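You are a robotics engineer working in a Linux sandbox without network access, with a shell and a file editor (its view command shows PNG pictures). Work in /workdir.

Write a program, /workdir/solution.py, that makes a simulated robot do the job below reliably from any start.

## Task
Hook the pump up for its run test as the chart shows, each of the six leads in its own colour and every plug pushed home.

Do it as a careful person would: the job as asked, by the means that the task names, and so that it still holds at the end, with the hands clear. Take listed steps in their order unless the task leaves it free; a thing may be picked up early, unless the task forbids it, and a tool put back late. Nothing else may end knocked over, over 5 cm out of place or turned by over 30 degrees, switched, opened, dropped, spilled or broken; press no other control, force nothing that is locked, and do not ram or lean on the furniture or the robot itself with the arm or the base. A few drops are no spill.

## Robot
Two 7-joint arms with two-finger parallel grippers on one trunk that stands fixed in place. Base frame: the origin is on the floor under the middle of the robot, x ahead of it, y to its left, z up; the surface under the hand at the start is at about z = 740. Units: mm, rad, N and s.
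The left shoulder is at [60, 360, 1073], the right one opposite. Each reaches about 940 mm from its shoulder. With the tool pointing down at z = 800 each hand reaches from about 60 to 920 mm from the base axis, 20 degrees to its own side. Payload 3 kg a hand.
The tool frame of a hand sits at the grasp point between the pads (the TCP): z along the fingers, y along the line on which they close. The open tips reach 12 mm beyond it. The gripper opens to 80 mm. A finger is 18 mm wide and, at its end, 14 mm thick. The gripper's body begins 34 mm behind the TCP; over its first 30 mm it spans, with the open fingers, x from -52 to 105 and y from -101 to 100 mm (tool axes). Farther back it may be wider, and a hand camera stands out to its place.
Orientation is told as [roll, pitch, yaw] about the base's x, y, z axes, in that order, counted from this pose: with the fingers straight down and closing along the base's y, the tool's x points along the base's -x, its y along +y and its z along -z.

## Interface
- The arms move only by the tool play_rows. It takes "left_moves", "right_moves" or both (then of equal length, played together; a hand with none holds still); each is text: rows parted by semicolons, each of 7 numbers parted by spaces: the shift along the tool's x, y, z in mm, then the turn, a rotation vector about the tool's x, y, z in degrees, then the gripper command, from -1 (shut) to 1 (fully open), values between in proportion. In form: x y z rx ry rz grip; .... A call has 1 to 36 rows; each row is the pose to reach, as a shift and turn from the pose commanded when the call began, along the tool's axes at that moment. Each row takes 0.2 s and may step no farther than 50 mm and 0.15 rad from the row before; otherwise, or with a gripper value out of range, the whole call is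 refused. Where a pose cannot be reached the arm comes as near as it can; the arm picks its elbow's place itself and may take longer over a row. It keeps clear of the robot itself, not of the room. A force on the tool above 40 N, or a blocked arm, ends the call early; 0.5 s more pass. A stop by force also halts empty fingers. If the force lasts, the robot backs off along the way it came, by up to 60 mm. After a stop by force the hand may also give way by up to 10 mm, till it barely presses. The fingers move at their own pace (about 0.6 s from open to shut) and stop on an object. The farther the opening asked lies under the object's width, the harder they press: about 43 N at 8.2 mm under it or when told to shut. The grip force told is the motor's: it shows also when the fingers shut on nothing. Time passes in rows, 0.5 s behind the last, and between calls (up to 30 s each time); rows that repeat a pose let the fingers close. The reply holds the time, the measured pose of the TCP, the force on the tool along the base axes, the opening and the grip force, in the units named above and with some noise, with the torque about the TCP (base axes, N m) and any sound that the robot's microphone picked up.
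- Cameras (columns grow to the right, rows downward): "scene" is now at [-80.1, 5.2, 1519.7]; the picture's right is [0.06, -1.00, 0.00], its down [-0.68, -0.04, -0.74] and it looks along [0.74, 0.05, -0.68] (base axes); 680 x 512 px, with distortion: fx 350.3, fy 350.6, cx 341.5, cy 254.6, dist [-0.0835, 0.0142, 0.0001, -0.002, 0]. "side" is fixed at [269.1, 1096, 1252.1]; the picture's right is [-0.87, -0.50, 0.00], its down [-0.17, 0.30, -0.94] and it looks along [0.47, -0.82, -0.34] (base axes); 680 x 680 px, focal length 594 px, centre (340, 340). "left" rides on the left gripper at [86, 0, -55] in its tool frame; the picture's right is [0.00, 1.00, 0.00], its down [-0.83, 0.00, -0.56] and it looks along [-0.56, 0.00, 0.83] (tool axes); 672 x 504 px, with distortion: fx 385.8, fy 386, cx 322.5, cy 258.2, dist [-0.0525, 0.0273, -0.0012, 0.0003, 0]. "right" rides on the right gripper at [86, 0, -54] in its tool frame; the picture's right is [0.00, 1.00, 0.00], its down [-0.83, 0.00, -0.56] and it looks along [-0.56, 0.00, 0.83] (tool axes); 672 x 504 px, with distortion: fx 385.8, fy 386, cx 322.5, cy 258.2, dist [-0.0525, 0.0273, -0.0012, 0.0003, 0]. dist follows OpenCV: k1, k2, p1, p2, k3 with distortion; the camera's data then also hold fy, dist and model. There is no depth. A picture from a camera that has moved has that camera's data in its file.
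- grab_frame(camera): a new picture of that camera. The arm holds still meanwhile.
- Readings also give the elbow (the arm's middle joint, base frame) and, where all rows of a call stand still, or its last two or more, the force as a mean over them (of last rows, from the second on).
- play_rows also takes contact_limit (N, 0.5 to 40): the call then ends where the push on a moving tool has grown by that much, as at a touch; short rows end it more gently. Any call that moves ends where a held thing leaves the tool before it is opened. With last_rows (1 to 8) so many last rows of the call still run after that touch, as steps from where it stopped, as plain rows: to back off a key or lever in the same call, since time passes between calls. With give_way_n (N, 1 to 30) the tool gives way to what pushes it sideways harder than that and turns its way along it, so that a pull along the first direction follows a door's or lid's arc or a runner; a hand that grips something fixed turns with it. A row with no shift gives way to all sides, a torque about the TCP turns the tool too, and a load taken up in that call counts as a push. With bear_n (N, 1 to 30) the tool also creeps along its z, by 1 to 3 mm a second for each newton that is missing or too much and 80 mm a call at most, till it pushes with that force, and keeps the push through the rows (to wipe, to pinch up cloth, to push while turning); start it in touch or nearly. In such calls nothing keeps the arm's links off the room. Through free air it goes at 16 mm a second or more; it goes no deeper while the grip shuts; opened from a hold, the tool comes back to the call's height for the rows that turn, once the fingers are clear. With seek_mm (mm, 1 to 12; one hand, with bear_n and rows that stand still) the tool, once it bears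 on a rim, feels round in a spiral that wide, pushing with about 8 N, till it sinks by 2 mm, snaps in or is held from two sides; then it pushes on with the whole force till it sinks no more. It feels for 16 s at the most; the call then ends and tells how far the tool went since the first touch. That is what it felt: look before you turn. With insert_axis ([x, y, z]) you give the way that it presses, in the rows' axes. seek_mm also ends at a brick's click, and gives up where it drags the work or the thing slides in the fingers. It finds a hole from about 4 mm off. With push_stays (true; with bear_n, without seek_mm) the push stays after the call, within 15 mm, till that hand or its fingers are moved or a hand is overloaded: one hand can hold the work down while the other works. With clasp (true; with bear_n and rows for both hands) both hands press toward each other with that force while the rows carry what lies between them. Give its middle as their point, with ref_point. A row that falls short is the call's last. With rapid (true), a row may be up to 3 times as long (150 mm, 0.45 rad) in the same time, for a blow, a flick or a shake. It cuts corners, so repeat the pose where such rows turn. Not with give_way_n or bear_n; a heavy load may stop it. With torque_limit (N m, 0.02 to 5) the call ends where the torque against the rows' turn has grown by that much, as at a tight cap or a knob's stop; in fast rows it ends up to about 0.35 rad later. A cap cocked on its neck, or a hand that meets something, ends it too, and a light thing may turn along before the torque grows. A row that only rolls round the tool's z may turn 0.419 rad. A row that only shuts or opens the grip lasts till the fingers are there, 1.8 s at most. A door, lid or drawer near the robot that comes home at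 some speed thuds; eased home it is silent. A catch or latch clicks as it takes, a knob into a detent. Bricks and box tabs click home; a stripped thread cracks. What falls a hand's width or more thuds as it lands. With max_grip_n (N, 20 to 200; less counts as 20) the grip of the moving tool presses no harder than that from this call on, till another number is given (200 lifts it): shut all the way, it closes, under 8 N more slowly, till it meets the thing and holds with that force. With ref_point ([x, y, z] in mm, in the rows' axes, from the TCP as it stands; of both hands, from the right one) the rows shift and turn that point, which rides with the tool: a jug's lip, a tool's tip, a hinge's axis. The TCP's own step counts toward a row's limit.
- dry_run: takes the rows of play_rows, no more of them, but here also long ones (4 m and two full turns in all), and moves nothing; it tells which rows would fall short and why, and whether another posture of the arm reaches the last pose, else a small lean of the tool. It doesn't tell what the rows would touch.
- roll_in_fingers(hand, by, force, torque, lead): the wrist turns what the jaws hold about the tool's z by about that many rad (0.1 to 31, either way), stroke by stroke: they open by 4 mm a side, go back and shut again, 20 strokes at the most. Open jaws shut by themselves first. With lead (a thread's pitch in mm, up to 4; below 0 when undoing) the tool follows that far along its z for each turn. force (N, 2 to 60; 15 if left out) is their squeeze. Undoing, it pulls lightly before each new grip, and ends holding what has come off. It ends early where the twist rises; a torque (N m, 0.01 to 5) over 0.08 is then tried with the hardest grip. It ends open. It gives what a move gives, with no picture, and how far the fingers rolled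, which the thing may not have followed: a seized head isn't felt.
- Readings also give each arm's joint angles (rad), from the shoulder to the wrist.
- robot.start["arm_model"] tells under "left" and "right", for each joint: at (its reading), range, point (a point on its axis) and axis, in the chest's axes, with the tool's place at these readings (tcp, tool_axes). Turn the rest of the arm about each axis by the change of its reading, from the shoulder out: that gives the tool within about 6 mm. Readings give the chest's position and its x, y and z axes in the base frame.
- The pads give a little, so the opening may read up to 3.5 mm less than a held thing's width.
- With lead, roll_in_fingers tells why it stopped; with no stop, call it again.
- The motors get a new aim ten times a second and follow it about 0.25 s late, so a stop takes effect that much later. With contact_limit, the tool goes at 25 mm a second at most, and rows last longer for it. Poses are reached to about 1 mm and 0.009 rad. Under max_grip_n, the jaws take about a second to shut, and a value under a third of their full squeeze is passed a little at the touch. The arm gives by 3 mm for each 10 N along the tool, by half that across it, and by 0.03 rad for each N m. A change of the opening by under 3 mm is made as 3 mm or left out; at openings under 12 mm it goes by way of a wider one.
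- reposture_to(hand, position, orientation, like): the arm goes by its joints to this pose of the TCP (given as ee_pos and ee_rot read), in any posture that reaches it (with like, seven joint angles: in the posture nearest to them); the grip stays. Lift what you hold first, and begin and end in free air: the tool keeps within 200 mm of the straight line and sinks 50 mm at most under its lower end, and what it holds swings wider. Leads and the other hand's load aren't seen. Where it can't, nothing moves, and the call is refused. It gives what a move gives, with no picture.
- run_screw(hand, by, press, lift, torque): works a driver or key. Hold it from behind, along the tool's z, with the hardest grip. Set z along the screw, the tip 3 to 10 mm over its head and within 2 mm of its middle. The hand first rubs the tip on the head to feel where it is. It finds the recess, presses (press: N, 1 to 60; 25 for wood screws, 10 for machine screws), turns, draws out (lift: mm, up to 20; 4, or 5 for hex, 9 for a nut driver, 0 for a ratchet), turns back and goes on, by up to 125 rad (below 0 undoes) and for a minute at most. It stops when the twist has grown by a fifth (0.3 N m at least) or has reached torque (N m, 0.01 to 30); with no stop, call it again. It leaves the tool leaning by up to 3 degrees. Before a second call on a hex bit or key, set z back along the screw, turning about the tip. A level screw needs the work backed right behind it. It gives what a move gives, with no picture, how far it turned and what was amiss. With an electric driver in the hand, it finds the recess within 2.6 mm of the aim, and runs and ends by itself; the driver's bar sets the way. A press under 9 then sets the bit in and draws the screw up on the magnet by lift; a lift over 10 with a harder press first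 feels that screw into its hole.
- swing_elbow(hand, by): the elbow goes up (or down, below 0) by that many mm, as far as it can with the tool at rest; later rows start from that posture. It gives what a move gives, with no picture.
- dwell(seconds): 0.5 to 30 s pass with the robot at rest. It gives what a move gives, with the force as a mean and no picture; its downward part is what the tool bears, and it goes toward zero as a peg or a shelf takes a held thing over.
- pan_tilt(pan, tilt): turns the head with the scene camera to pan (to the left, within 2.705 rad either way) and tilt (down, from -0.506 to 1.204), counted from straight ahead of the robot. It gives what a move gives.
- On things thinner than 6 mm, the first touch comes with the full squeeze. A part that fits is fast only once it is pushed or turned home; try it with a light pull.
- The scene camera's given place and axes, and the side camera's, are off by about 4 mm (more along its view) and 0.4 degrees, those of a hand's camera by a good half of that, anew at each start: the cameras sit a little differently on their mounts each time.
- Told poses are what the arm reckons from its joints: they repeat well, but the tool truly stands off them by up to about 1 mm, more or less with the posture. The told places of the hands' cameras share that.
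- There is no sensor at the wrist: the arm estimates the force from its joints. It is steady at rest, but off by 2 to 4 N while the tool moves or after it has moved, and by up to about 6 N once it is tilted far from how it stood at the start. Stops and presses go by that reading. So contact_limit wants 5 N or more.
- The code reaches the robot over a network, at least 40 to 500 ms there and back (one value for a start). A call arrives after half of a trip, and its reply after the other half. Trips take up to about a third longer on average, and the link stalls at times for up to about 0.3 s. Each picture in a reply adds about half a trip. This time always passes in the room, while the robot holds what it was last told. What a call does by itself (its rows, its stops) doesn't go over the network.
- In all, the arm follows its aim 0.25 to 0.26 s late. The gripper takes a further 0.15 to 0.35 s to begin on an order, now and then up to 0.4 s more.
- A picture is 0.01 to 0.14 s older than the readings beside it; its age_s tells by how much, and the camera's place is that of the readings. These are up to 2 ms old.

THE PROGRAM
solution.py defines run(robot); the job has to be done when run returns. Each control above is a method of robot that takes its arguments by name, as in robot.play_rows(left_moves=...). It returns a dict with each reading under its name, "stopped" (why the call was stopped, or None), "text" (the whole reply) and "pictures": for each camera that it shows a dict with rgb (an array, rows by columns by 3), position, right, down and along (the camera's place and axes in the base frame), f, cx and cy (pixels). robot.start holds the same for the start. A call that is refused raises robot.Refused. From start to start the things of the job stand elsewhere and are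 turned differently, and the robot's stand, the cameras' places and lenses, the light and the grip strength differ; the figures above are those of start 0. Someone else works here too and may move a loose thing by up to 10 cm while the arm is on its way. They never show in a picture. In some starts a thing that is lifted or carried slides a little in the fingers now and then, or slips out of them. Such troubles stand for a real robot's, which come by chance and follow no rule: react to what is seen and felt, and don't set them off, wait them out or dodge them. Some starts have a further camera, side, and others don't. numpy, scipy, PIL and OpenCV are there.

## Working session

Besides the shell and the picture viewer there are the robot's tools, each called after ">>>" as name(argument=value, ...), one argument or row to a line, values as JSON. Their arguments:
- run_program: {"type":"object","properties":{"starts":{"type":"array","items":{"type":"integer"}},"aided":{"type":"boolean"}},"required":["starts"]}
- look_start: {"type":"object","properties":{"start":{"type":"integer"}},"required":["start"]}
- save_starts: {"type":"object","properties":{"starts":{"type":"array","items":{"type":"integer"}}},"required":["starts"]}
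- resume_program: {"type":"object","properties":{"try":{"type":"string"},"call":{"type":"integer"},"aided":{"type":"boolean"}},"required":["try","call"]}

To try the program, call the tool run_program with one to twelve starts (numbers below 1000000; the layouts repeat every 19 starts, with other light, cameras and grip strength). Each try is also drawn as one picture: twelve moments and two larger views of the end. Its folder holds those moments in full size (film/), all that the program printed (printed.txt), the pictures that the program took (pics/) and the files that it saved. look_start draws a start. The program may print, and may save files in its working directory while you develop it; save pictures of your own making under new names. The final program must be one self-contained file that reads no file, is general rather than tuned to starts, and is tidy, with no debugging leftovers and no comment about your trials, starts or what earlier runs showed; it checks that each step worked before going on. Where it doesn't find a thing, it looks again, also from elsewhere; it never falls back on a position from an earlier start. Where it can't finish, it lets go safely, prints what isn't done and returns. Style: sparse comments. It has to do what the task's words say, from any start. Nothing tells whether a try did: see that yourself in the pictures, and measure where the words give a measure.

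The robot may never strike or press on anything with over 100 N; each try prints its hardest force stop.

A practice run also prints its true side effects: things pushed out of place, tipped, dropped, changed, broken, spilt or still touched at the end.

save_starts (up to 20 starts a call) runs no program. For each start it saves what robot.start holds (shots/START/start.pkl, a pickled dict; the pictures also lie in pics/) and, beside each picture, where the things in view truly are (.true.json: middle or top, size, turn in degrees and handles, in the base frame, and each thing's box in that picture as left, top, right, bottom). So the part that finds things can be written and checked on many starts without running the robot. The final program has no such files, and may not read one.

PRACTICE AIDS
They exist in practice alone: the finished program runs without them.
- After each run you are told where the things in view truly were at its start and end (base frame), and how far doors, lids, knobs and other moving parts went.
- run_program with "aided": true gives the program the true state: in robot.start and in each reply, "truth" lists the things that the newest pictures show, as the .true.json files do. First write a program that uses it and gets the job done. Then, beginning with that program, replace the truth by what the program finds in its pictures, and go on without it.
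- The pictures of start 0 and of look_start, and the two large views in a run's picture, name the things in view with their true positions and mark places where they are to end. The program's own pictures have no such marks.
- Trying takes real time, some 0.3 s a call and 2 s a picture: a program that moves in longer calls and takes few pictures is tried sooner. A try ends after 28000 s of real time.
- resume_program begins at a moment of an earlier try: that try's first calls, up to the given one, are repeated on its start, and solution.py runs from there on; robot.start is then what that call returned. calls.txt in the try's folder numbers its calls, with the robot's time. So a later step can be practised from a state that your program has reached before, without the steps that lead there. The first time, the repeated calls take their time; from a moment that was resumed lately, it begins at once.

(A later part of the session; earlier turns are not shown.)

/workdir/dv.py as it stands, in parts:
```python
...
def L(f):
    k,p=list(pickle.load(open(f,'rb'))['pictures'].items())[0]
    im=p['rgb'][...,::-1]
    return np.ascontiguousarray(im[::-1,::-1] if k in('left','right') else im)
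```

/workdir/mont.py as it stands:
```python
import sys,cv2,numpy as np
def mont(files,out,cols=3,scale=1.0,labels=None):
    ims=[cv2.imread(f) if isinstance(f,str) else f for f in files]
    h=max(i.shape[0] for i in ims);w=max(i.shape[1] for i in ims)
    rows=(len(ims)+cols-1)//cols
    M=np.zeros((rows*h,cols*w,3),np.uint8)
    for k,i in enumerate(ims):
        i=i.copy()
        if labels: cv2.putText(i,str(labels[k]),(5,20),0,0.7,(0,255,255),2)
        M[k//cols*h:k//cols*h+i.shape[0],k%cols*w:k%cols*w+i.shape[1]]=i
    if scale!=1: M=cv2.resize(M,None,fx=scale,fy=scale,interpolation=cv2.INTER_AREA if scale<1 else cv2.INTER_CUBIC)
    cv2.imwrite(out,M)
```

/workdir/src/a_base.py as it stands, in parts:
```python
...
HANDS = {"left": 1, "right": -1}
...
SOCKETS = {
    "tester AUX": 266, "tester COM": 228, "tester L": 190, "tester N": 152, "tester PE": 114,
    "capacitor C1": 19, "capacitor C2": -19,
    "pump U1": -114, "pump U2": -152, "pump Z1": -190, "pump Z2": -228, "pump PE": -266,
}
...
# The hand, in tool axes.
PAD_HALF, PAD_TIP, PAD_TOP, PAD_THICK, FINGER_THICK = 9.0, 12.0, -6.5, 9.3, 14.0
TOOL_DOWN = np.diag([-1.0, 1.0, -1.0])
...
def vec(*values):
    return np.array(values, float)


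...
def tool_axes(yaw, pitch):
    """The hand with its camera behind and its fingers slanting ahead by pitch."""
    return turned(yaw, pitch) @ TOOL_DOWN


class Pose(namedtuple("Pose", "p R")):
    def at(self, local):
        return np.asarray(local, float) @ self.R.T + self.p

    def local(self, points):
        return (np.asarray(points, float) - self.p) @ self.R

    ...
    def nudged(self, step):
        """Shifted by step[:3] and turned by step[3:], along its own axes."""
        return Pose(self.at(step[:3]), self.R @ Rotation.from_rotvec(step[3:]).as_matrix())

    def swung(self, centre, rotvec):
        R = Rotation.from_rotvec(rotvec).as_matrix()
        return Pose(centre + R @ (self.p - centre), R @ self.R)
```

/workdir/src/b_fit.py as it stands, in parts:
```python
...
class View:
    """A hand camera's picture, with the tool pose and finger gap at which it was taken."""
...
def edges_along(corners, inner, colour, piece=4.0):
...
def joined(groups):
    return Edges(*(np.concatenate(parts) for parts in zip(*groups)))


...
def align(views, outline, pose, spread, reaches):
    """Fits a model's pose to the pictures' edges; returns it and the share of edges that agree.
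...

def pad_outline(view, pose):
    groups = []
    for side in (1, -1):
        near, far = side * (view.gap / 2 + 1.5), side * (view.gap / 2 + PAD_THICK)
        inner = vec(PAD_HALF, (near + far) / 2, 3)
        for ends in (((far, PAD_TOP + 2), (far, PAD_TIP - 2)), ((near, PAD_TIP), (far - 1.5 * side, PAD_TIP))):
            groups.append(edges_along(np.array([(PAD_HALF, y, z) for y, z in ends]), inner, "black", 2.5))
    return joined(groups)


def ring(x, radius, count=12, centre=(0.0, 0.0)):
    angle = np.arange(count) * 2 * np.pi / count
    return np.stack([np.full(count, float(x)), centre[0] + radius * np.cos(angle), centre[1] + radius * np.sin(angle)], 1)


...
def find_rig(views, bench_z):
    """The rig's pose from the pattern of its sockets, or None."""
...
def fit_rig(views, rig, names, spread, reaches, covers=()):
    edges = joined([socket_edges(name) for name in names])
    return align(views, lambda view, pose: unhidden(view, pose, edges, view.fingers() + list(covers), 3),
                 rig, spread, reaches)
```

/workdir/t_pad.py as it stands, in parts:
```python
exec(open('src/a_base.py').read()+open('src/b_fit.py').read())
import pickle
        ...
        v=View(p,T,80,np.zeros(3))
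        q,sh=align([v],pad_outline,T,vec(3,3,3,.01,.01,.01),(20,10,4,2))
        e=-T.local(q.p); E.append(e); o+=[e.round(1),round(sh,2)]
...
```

View /workdir/v/h.png

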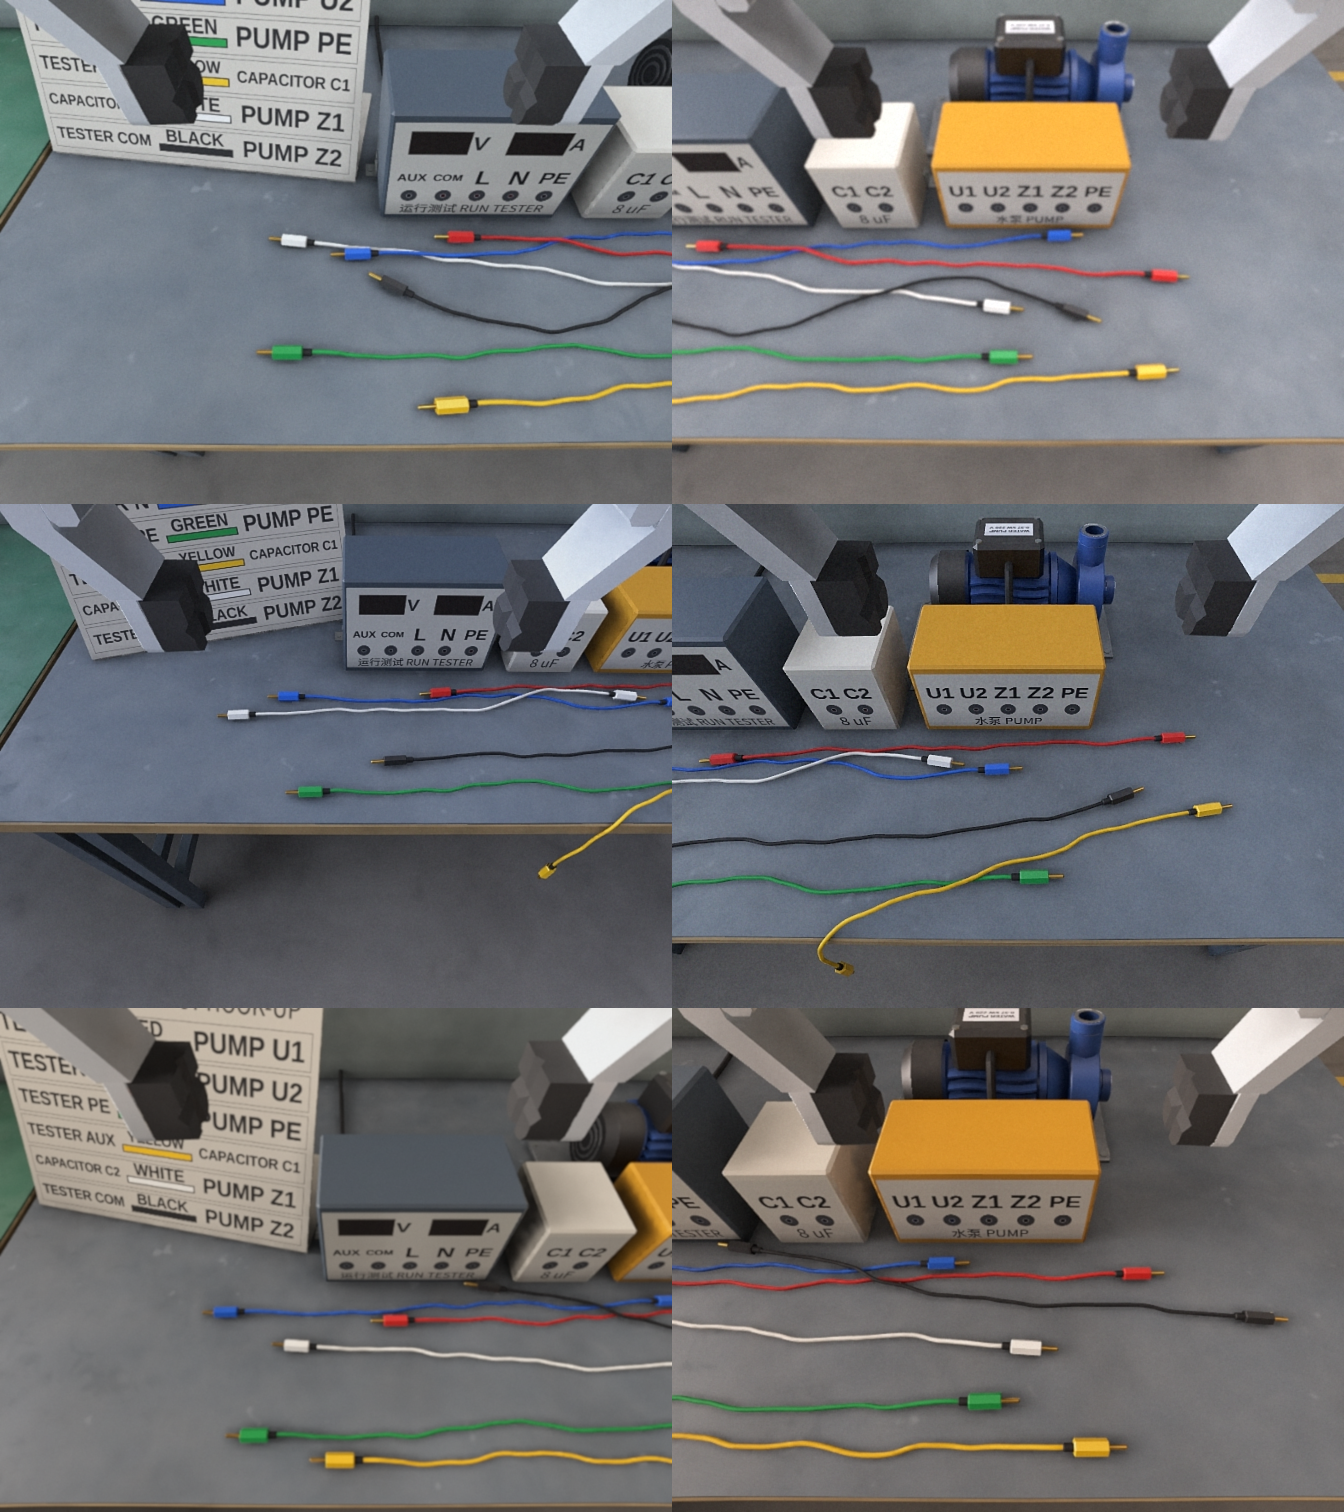

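```bash
cd /workdir; cat e2.py; cat runs/003_start0/printed.txt | head -60; python3 -c "
from dv import *
ims=[L(f'runs/003_start0/a{k}.pkl') for k in (0,1,2,3,5,7)]
mont(ims,'v/h.png',cols=2,labels=[0,1,2,3,5,7])
"
```

```text
def A(*a): return np.array(a,float)
def run(robot):
    b=Bot(robot)
    R=ori(-90,30); c=A(619,-161,746); a=A(0,-1,0)
    g=c-11*a; g[2]=755.6
    b.go(right=[(g+A(0,0,60),R,26),(g+A(0,0,25),R)]); b.snap('right','a0')
    b.go(right=[(g+A(0,0,4),R)])
    r=b.go(right=[(g+A(0,0,-4),R)],step=1,contact_limit=5); print(r['text'][:700])
    r=b.call('dwell',seconds=0.5); print(r['right_ee_pos'],r['right_force'])
    b.go(right=[(g,R),(g,R)]); b.snap('right','a1')
    b.go(right=[(None,None,0)]); b.snap('right','a2')
    R=ori(0,30)
    s=A(788,-265,780.3); t=s+A(-40,0,9.6)
    b.go(right=[(g+A(0,0,60),None),(t+A(-60,0,20),R),(t+A(-30,0,0),R)],left=[([600,50,850],ori(-60,20))]); b.snap('right','a3'); b.snap('left','a4')
    b.go(right=[(t+A(-4,0,0),R)]); b.snap('right','a5'); b.snap('left','a6')
    for k in range(9):
        r=b.go(right=[(t+A(-2+2*k,0,0),R)],contact_limit=30)
    r=b.go(right=[(t+A(20,0,0),R)],step=1,contact_limit=30);print(r['text'][:900])
    b.snap('right','a7'); b.snap('left','a8')
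    b.go(right=[(None,None,22)]); b.snap('right','a9')
    p,_=b.pose('right')
    b.go(right=[(p+A(-15,0,30),None)]); b.snap('right','a10'); b.snap('left','a11')
# 1 play_rows real 2.0 t 3.5 [] None
    right [619.2, -150.8, 780.4] [0.002, -0.527, -1.576] F [-1.8, 0.0, -0.4] gap 25.9 0.1 q [1.121, 0.904, -0.712, 1.813, 0.126, 0.869, 2.026]
# 2 grab_frame real 1.2 t None ['right'] None
# 3 play_rows real 1.0 t 5.3 [] None
    right [619.3, -149.1, 759.7] [0.002, -0.524, -1.568] F [-0.3, 0.9, 0.9] gap 25.9 0.1 q [1.14, 0.969, -0.73, 1.796, 0.197, 0.846, 1.99]
# 4 play_rows real 3.1 t 7.4 [] stopped in row 6 (right hand): the force on the tool changed by as much as was asked; the commanded pose now lies on the row's line, as far along as the tool got
    right [618.8, -150.1, 756.6] [-0.003, -0.518, -1.567] F [-0.8, 0.8, 0.9] gap 25.7 0.1 q [1.213, 1.038, -0.813, 1.789, 0.342, 0.864, 1.901]
time_s: 7.4
left_ee_pos: [583.6, 331.5, 1053.0]
left_ee_rot: [0.002, 0.002, 0.0]
left_force: [1.8, 0.7, 1.6]
left_torque: [-0.1, 0.23, -0.06]
left_finger_gap: 80.0
left_finger_force: 0.0
left_joint angles: [0.042, -0.049, 0.014, 2.176, 0.0, 1.016, 0.054]
left_elbow: [127.0, 356.0, 1392.9]
right_ee_pos: [618.8, -150.1, 756.6]
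right_ee_rot: [-0.003, -0.518, -1.567]
right_force: [-0.8, 0.8, 0.9]
right_torque: [0.1, -0.05, 0.06]
right_finger_gap: 25.7
right_finger_force: 0.1
right_joint angles: [1.213, 1.038, -0.813, 1.789, 0.342, 0.864, 1.901]
right_elbow: [220.9, -99.1, 1183.9]
right joints allow a turn about the tool's z of: [0.524, -6.283]
chest position: [-0.0, -0.1, 1072.9]
chest axes: [[1
# 5 dwell real 2.2 t 8.9 [] None
[618.9, -150.1, 756.6] [-0.9, 0.7, 0.8]
# 6 play_rows real 2.3 t 10.2 [] None
    right [618.9, -149.9, 756.2] [-0.002, -0.525, -1.567] F [-0.4, 0.2, 3.3] gap 25.7 0.1 q [1.216, 1.044, -0.815, 1.784, 0.337, 0.871, 1.908]
# 7 grab_frame real 1.2 t None ['right'] None
# 8 play_rows real 2.5 t 12.4 [] None
    right [618.9, -149.9, 756.2] [-0.004, -0.527, -1.576] F [-1.0, -0.5, 0.9] gap 12.2 42.7 q [1.215, 1.045, -0.817, 1.78, 0.339, 0.878, 1.913]
# 9 grab_frame real 0.9 t None ['right'] None
# 10 play_rows real 7.4 t 17.2 [] None
    left [600.1, 49.9, 850.5] [0.002, -0.352, -1.047] F [2.9, 1.6, -0.1] gap 80.0 0.2 q [0.173, 0.501, 0.339, 2.154, 0.154, 0.218, -0.744]
    right [718.5, -264.2, 789.6] [0.0, -0.527, 0.007] F [0.2, -0.8, 0.7] gap 10.7 42.5 q [0.295, 0.737, -0.206, 2.033, -0.346, -0.148, 0.529]
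# 11 grab_frame real 1.6 t None ['right'] None
# 12 grab_frame real 1.0 t None ['left'] None
# 13 play_rows real 1.9 t 19.9 [] None
    right [743.6, -265.1, 789.7] [0.002, -0.525, -0.003] F [-0.8, -1.5, 0.4] gap 10.7 42.8 q [0.246, 0.775, -0.159, 1.937, -0.344, -0.089, 0.515]
# 14 grab_frame real 1.4 t None ['right'] None
# 15 grab_frame real 1.0 t None ['left'] None
# 16 play_rows real 1.4 t 22.4 [] None
    right [746.2, -265.2, 789.8] [0.002, -0.525, -0.003] F [0.1, 0.6, 0.6] gap 10.7 43.2 q [0.241, 0.778, -0.154, 1.927, -0.344, -0.084, 0.513]
# 17 play_rows real 1.6 t 23.5 [] None
    right [747.7, -265.0, 790.3] [0.002, -0.524, -0.003] F [-1.1, 0.6, -0.1] gap 10.7 43.3 q [0.236, 0.78, -0.15, 1.92, -0.344, -0.077, 0.51]
# 18 play_rows real 1.3 t 24.6 [] None
    right [749.1, -265.1, 790.4] [-0.009, -0.525, 0.009] F [-4.2, -0.3, 3.5] gap 10.7 43.0 q [0.243, 0.784, -0.157, 1.915, -0.347, -0.075, 0.506]
# 19 play_rows real 1.4 t 25.8 [] None
    right [749.9, -264.9, 790.2] [0.0, -0.522, 0.003] F [-12.2, -2.0, 4.5] gap 10.7 42.8 q [0.227, 0.785, -0.14, 1.909, -0.346, -0.07, 0.501]
# 20 play_rows real 1.0 t 27.1 [] None
    right [750.3, -264.8, 790.0] [-0.004, -0.512, -0.004] F [-22.4, -2.0, 6.9] gap 10.7 43.1 q [0.227, 0.785, -0.138, 1.904, -0.342, -0.051, 0.504]
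# 21 play_rows real 1.3 t 28.3 [] None
    right [751.6, -265.1, 789.6] [0.003, -0.511, 0.002] F [-35.9, -1.4, 9.3] gap 10.7 43.0 q [0.202, 0.787, -0.115, 1.897, -0.346, -0.049, 0.49]
# 22 play_rows real 1.7 t 29.6 [] stopped in row 1 (right hand): the force on the tool passed its limit at 49 N (the readings are from after the stop); the commanded pose is now the measured one
    right [752.0, -265.2, 789.9] [0.002, -0.511, 0.002] F [-4.7, -0.2, 2.5] gap 10.8 43.5 q [0.209, 0.785, -0.12, 1.901, -0.344, -0.051, 0.49]
# 23 play_rows real 1.4 t 30.8 [] None
    right [752.0, -265.2, 789.7] [0.0, -0.508, 0.003] F [-25.7, -1.4, 7.8] gap 10.8 42.7 q [0.206, 0.787, -0.117, 1.894, -0.344, -0.042, 0.489]
```

View /workdir/v/h.png

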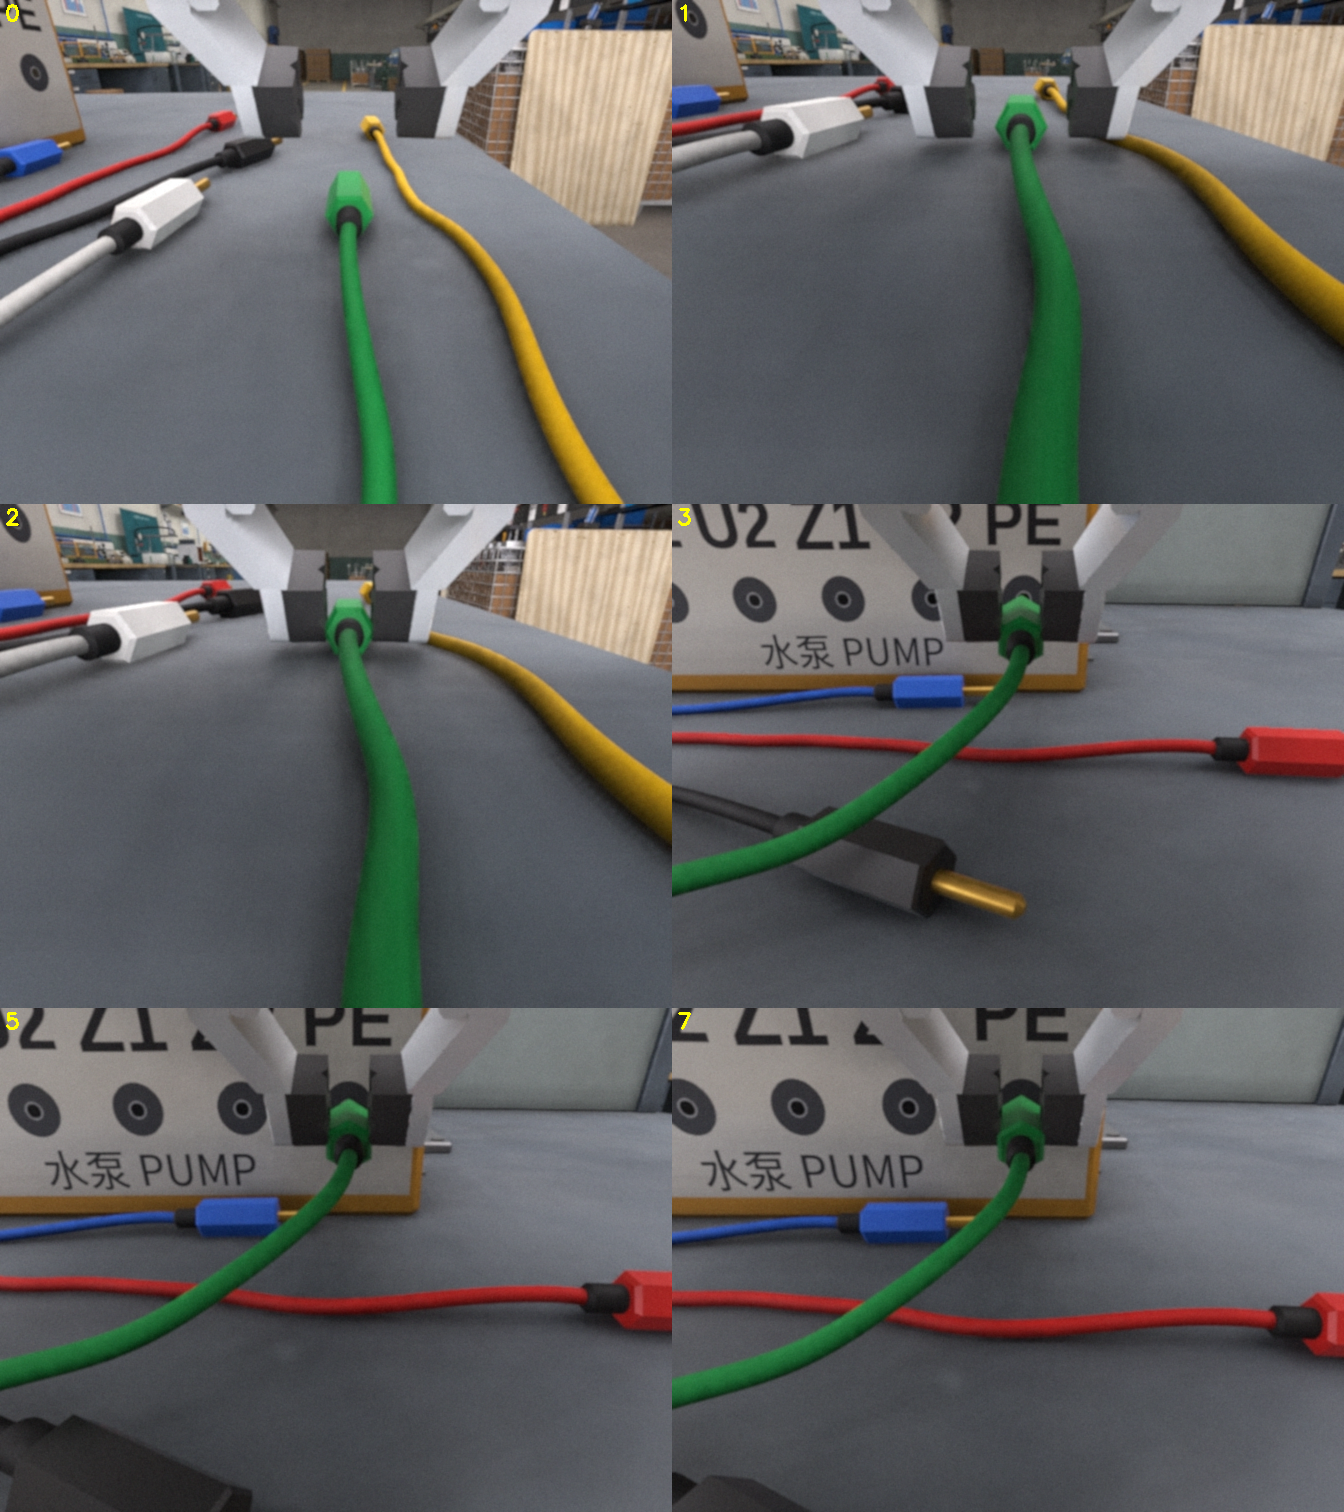

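```bash
cd /workdir; python3 -c "
from dv import *
ims=[]
for i,h in ((0,'right'),(4,'right'),(11,'right'),(7,'left')):
    s=pickle.load(open(f'shots/{i}/start.pkl','rb'))
    im=np.ascontiguousarray(s['pictures'][h]['rgb'][::-1,::-1,::-1])
    for c in (im[0:160,90:230],im[0:160,470:610]):
        c=(255*(c/255.)**0.6).astype(np.uint8)
        ims.append(cv2.resize(c,None,fx=3,fy=3,interpolation=cv2.INTER_CUBIC))
mont(ims,'v/h.png',cols=4)
"
```

```text
(no output)
```

View /workdir/v/h.png

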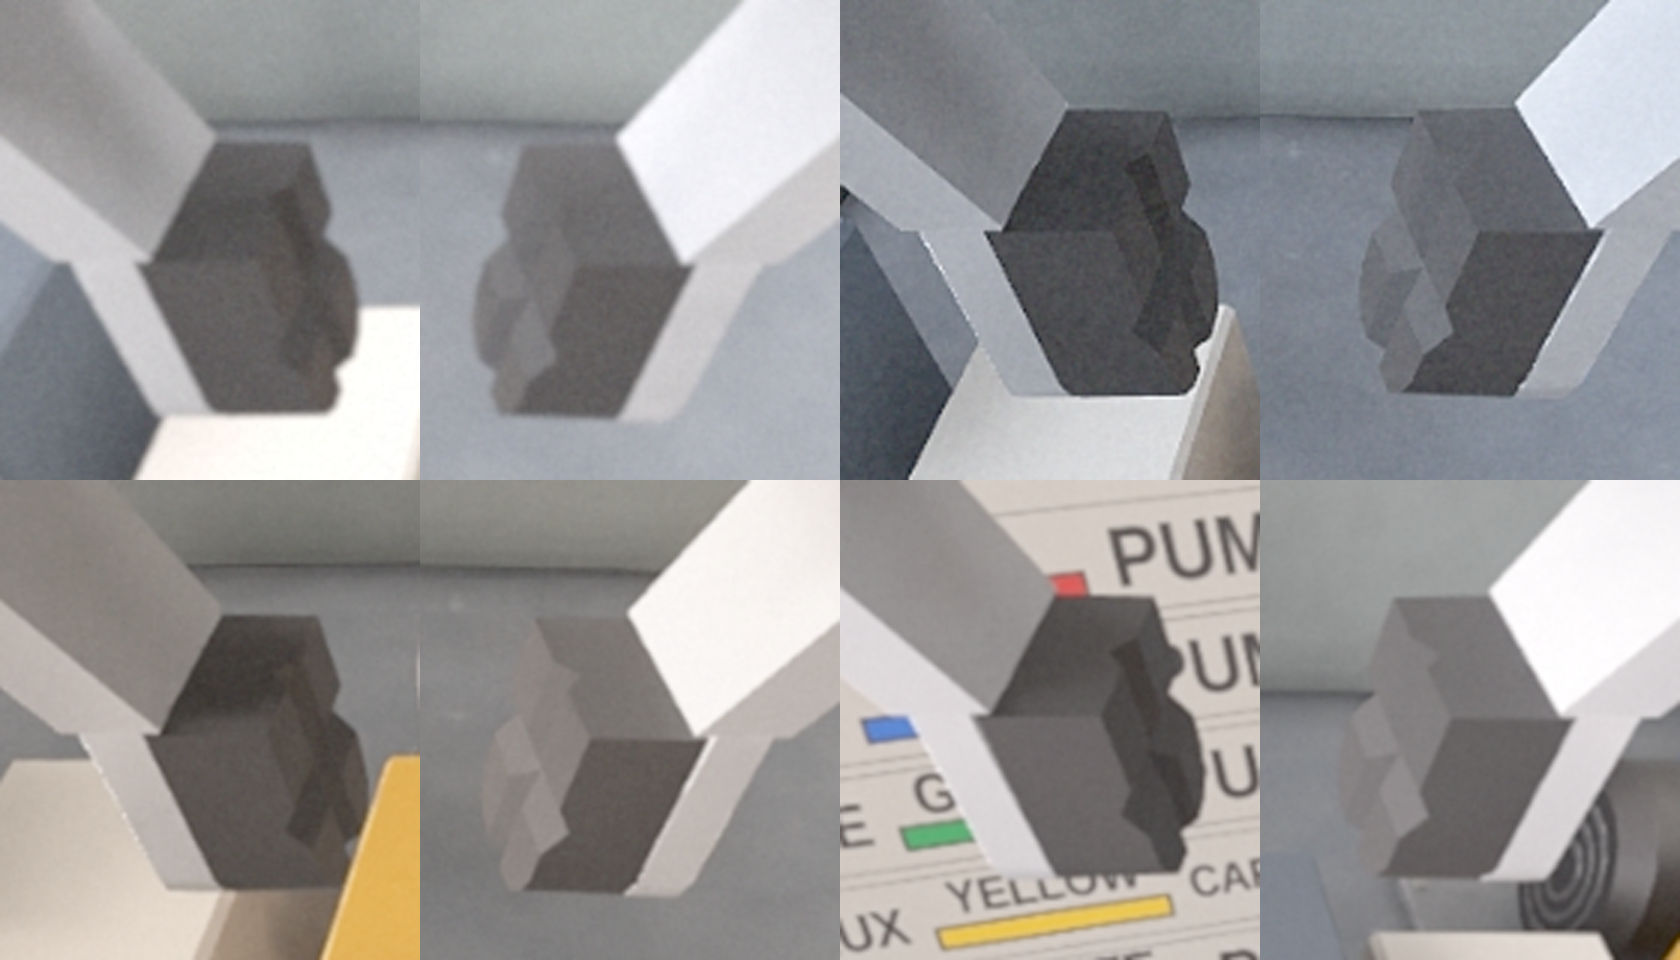

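```bash
cd /workdir; python3 - <<'EOF'
import re
s=open('src/b_fit.py').read()
a=s.index('def pad_outline'); b=s.index('def ring(')
s=s[:a]+'''def pad_outline(view, pose):
    """The borders between each dark pad and its light finger."""
    groups = []
    for side in (1, -1):
        y, inner = view.gap / 2 + PAD_THICK, vec(PAD_HALF - 3, view.gap / 2 + 3, PAD_TOP + 1) * (1, side, 1)
        for ends in (((PAD_HALF, y, PAD_TOP + 2), (PAD_HALF, y, PAD_TIP - 3)),
                     ((PAD_HALF - 2, y - PAD_STEP, PAD_TOP), (3 - PAD_HALF, y - PAD_STEP, PAD_TOP))):
            groups.append(edges_along(np.array(ends) * (1, side, 1), inner, "black", 2.0))
    return joined(groups)


'''+s[b:]
open('src/b_fit.py','w').write(s)
s=open('src/a_base.py').read()
s=s.replace("PAD_HALF, PAD_TIP, PAD_TOP, PAD_THICK, FINGER_THICK = 9.0, 12.0, -6.5, 9.3, 14.0","PAD_HALF, PAD_TIP, PAD_TOP, PAD_THICK, PAD_STEP, FINGER_THICK = 8.8, 12.0, -6.0, 9.3, 0.9, 14.0")
open('src/a_base.py','w').write(s)
s=open('t_pad.py').read()
s=s.replace("(20,10,4,2)","(24,12,5,2)")
open('t_pad.py','w').write(s)
EOF
python3 t_pad.py; python3 -c "
import json
for i in (0,1):
  for t in json.load(open(f'shots/{i}/pics/000_left.true.json')): print(t)
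" | head -20
```

```text
0 [-1.8  1.6  4.1] 1.0 [ 2.2 -0.2 -3.3] 1.0 [785.   1. 740.] ([786.0, 0.1, 737.8], 0.04, 1.0) ([786.0, 2.0, 739.3], 0.02, 0.87)
1 [-2.9  1.4  1. ] 1.0 [ 0.3  2.3 -4.8] 1.0 [783.  -1. 740.] ([782.2, -1.2, 739.6], -0.17, 0.98) ([784.9, -1.7, 738.0], -0.1, 1.0)
2 [-1.6  0.7  0.8] 1.0 [ 0.8  3.1 -2. ] 1.0 [785.   0. 740.] ([786.1, 0.0, 739.0], 0.01, 1.0) ([783.1, -0.6, 739.6], 0.19, 1.0)
3 [-1.2 -2.9 -4.2] 1.0 [ 0.8 -0.3 -2.6] 1.0 [782.  -1. 740.] ([785.5, -0.8, 741.8], 0.34, 1.0) ([783.3, -0.3, 737.7], 0.35, 1.0)
4 [ 0.6  0.7 -4.4] 1.0 [1.3 3.2 0.4] 1.0 [785.  -2. 740.] ([783.4, -1.7, 740.4], -0.06, 1.0) ([786.1, -1.6, 739.7], 0.04, 1.0)
5 [-0.1 -0.1 -2. ] 1.0 [-1.4  0.8 -0.8] 1.0 [785.  -3. 740.] ([785.4, -0.4, 741.9], 0.34, 1.0) ([785.6, -2.8, 739.4], -0.14, 1.0)
6 [-1.6 -2.1 -3.5] 1.0 [ 0.8  1.4 -0.8] 1.0 [786.  49. 740.] ([786.6, 48.7, 741.8], 0.07, 1.0) ([784.8, 50.0, 739.4], 0.14, 1.0)
7 [ 2.2  1.5 -1. ] 1.0 [ 1.6 -1.6  0.5] 1.0 [787.  -1. 740.] ([786.7, -1.0, 740.6], 0.05, 0.96) ([787.5, -1.1, 739.8], 0.12, 0.99)
8 [-1.2  3.3  0.7] 1.0 [ 3.2  0.2 -1.1] 1.0 [785.  51. 740.] ([785.5, 51.0, 739.5], 0.13, 1.0) ([784.0, 50.8, 740.6], -0.05, 1.0)
9 [ 0.9 -0.5  4.2] 0.96 [ 0.1 -0.6  1.8] 1.0 [785.   0. 740.] ([785.3, -3.6, 740.3], 0.2, 0.9) ([785.0, 0.2, 740.3], 0.21, 1.0)
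10 [-3.2  2.9  3.1] 1.0 [-3.6 -1.3  3.3] 1.0 [783.  -1. 740.] ([785.6, -0.1, 739.7], -0.0, 1.0) ([784.8, -0.6, 738.3], -0.06, 0.99)
11 [-1.7  3.   3. ] 1.0 [ 3.2  1.1 -2.6] 1.0 [786.   0. 740.] ([787.8, -1.1, 738.8], 0.01, 0.91) ([784.9, 1.2, 741.1], -0.08, 0.99)
12 [-0.3  1.5 -1. ] 0.96 [ 1.6 -0.2 -3. ] 1.0 [786.  50. 740.] ([787.1, 49.7, 741.0], 0.44, 1.0) ([784.3, 51.9, 740.6], 0.39, 0.99)
13 [ 0.7  0.2 -0.8] 0.96 [-4.1  3.3  1.8] 1.0 [786.  -2. 740.] ([787.2, 0.3, 741.2], 0.37, 1.0) ([785.8, -2.1, 739.8], -0.42, 1.0)
14 [ 1.8  1.5 -2.9] 1.0 [0.3 0.3 1.3] 1.0 [785.   1. 740.] ([783.5, -1.8, 739.8], -0.34, 1.0) ([784.2, 0.4, 740.9], -0.31, 0.99)
15 [-2.  -3.4  3.6] 1.0 [ 0.1 -1.   1.8] 1.0 [785.  -0. 740.] ([784.6, -0.6, 739.7], -0.02, 1.0) ([785.1, 0.8, 740.5], 0.04, 1.0)
16 [-0.2  1.9 -1.4] 1.0 [ 1.8  1.4 -2.6] 1.0 [784.  98. 740.] ([785.8, 100.8, 739.5], 0.18, 1.0) ([784.6, 98.8, 738.3], 0.3, 1.0)
17 [1.9 0.9 2. ] 1.0 [ 0.1 -0.8 -2.1] 1.0 [785.  48. 740.] ([783.3, 47.8, 741.0], 0.06, 1.0) ([786.5, 49.8, 739.4], -0.15, 0.94)
18 [-0.5 -2.7 -1.6] 1.0 [-1.1 -1.8 -0.3] 1.0 [ 782. -300.  740.] ([782.8, -300.8, 740.4], 0.21, 1.0) ([783.6, -299.2, 738.5], 0.32, 1.0)
[-0.06707907  0.48692773 -0.40888962] [ 0.11730868  0.69964239 -0.82668454] [1.78985487 1.78316772 2.46568065]
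[ 8.55309834e+01 -7.14846733e-02 -5.45255190e+01 -5.62603699e-01
 -8.53558749e-05  8.26733936e-01] [0.50012483 0.49243351 0.18603199 0.00076798 0.00107979 0.00053624]
time_s
things
time_s
things
```

```bash
cd /workdir
cat > src/c_arm.py <<'EOF'
# ---------------------------------------------------------------- moving the arms

class Setback(Exception):
    """A step did not work; the job goes on with a fresh look."""


class Arm:
    def __init__(self, arms, name):
        self.arms, self.name, self.side = arms, name, HANDS[name]
        self.aim, self.opening = self.pose, self.gap
        self.mount_error = np.zeros(3)

    def reading(self, key):
        return self.arms.readings[f"{self.name}_{key}"]

    @property
    def pose(self):
        R = Rotation.from_euler("xyz", self.reading("ee_rot")).as_matrix() @ TOOL_DOWN
        return Pose(vec(*self.reading("ee_pos")), R)

    @property
    def gap(self):
        return self.reading("finger_gap")

    def look(self):
        picture = self.arms.robot.grab_frame(camera=self.name)["pictures"][self.name]
        return View(picture, self.pose, self.gap, self.mount_error)

    def calibrate(self, picture):
        """Finds how far the camera sits off its given place, from where it sees the pads."""
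        view = View(picture, self.pose, self.gap, np.zeros(3))
        seen, share = align([view], pad_outline, self.pose, vec(3, 3, 3, 0.01, 0.01, 0.01), (24, 12, 5, 2))
        if share > 0.8:
            self.mount_error = -self.pose.local(seen.p)
        return share > 0.8

    def rows_along(self, way, step):
        rows, last = [], self.aim
        for pose in way:
            change = last.change_to(pose)
            count = int(np.ceil(max(np.linalg.norm(change[:3]) / step, np.linalg.norm(change[3:]) / 0.14, 1)))
            rows += [last.nudged(change * (k + 1) / count) for k in range(count)]
            last = pose
        return rows

    def text(self, rows):
        changes = (self.aim.change_to(row) for row in rows)
        grip = self.opening / 40 - 1
        return "; ".join(" ".join(f"{v:.3f}" for v in (*c[:3], *np.degrees(c[3:]), grip)) for c in changes)

    def reaches(self, *way):
        reply = self.arms.robot.dry_run(**{f"{self.name}_moves": self.text(way)})
        return f"{self.name} hand would fall short" not in reply

    def move(self, *way, opening=None, step=45, **options):
        """Goes through these poses; returns why it stopped short of the last, or None."""
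        self.opening = self.opening if opening is None else opening
        return self.arms.move({self: way or [self.aim]}, step, **options)

    def go(self, *way, **options):
        stopped = self.move(*way, **options)
        if stopped:
            raise Setback(stopped)


class Arms:
    def __init__(self, robot):
        self.robot, self.readings = robot, robot.start
        self.both = [Arm(self, name) for name in HANDS]

    def __iter__(self):
        return iter(self.both)

    def other(self, arm):
        return self.both[arm is self.both[0]]

    def call(self, tool, **arguments):
        self.readings = getattr(self.robot, tool)(**arguments)
        return self.readings["stopped"]

    def move(self, ways, step=45, **options):
        rows = {arm: arm.rows_along(way, step) for arm, way in ways.items()}
        length = max(map(len, rows.values()))
        for first in range(0, length, 36):
            batch = {arm: (r + r[-1:] * (length - len(r)))[first:first + 36] for arm, r in rows.items()}
            stopped = self.call("play_rows", **{f"{a.name}_moves": a.text(r) for a, r in batch.items()}, **options)
            for arm, played in batch.items():
                miss = played[-1].change_to(arm.pose)
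                astray = np.linalg.norm(miss[:3]) > 8 or np.linalg.norm(miss[3:]) > 0.08
                arm.aim = arm.pose if stopped or astray or "bear_n" in options else played[-1].nudged(0.25 * miss)
                if astray and not stopped and "bear_n" not in options:
                    stopped = f"the {arm.name} hand fell short"
            if stopped:
                return stopped
        return None


EOF
python3 - <<'EOF'
s=open('/workdir/src/a_base.py').read()
s=s.replace('''    def swung(self''','''    def change_to(self, other):
        return np.append(self.local(other.p), Rotation.from_matrix(self.R.T @ other.R).as_rotvec())

    def swung(self''')
open('/workdir/src/a_base.py','w').write(s)
EOF
cat > x1.py <<'EOF'
import pickle,time
def dump(name,obj):
    pickle.dump(obj,open(name+'.pkl','wb'))
def vd(v):
    d=dict(v.__dict__); d['features']={}; d['rgb']=d['rgb'].astype(np.uint8); d['tool']=tuple(d['tool']); return d
def run(robot):
    t0=time.time()
    arms=Arms(robot)
    views=[]
    for a in arms:
        print(a.calibrate(robot.start['pictures'][a.name]),a.mount_error.round(2))
        views.append(View(robot.start['pictures'][a.name],a.pose,a.gap,a.mount_error))
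    rig=find_rig(views,740); rig,sh=fit_rig(views,rig,SOCKETS,vec(5,5,1,.01,.01,.5),(8,4,2)); print(rig.p,sh)
    ways={}
    for a in arms:
        for p in (-22,-12,0):
            R=tool_axes(0,p); pose=Pose(rig.at(vec(-150,205*a.side,320))-R@vec(85.5,0,-54.5),R)
            ok=a.reaches(pose); print(a.name,p,ok)
            if ok: break
        ways[a]=[pose]
    print(arms.move(ways))
    vs=[a.look() for a in arms]
    dump('survey',dict(views=[vd(v) for v in vs],rig=tuple(rig),truth=robot.start.get('truth')))
    print('real',time.time()-t0)
EOF
cat src/a_base.py src/b_fit.py src/c_arm.py x1.py > solution.py
```

```text
(no output)
```

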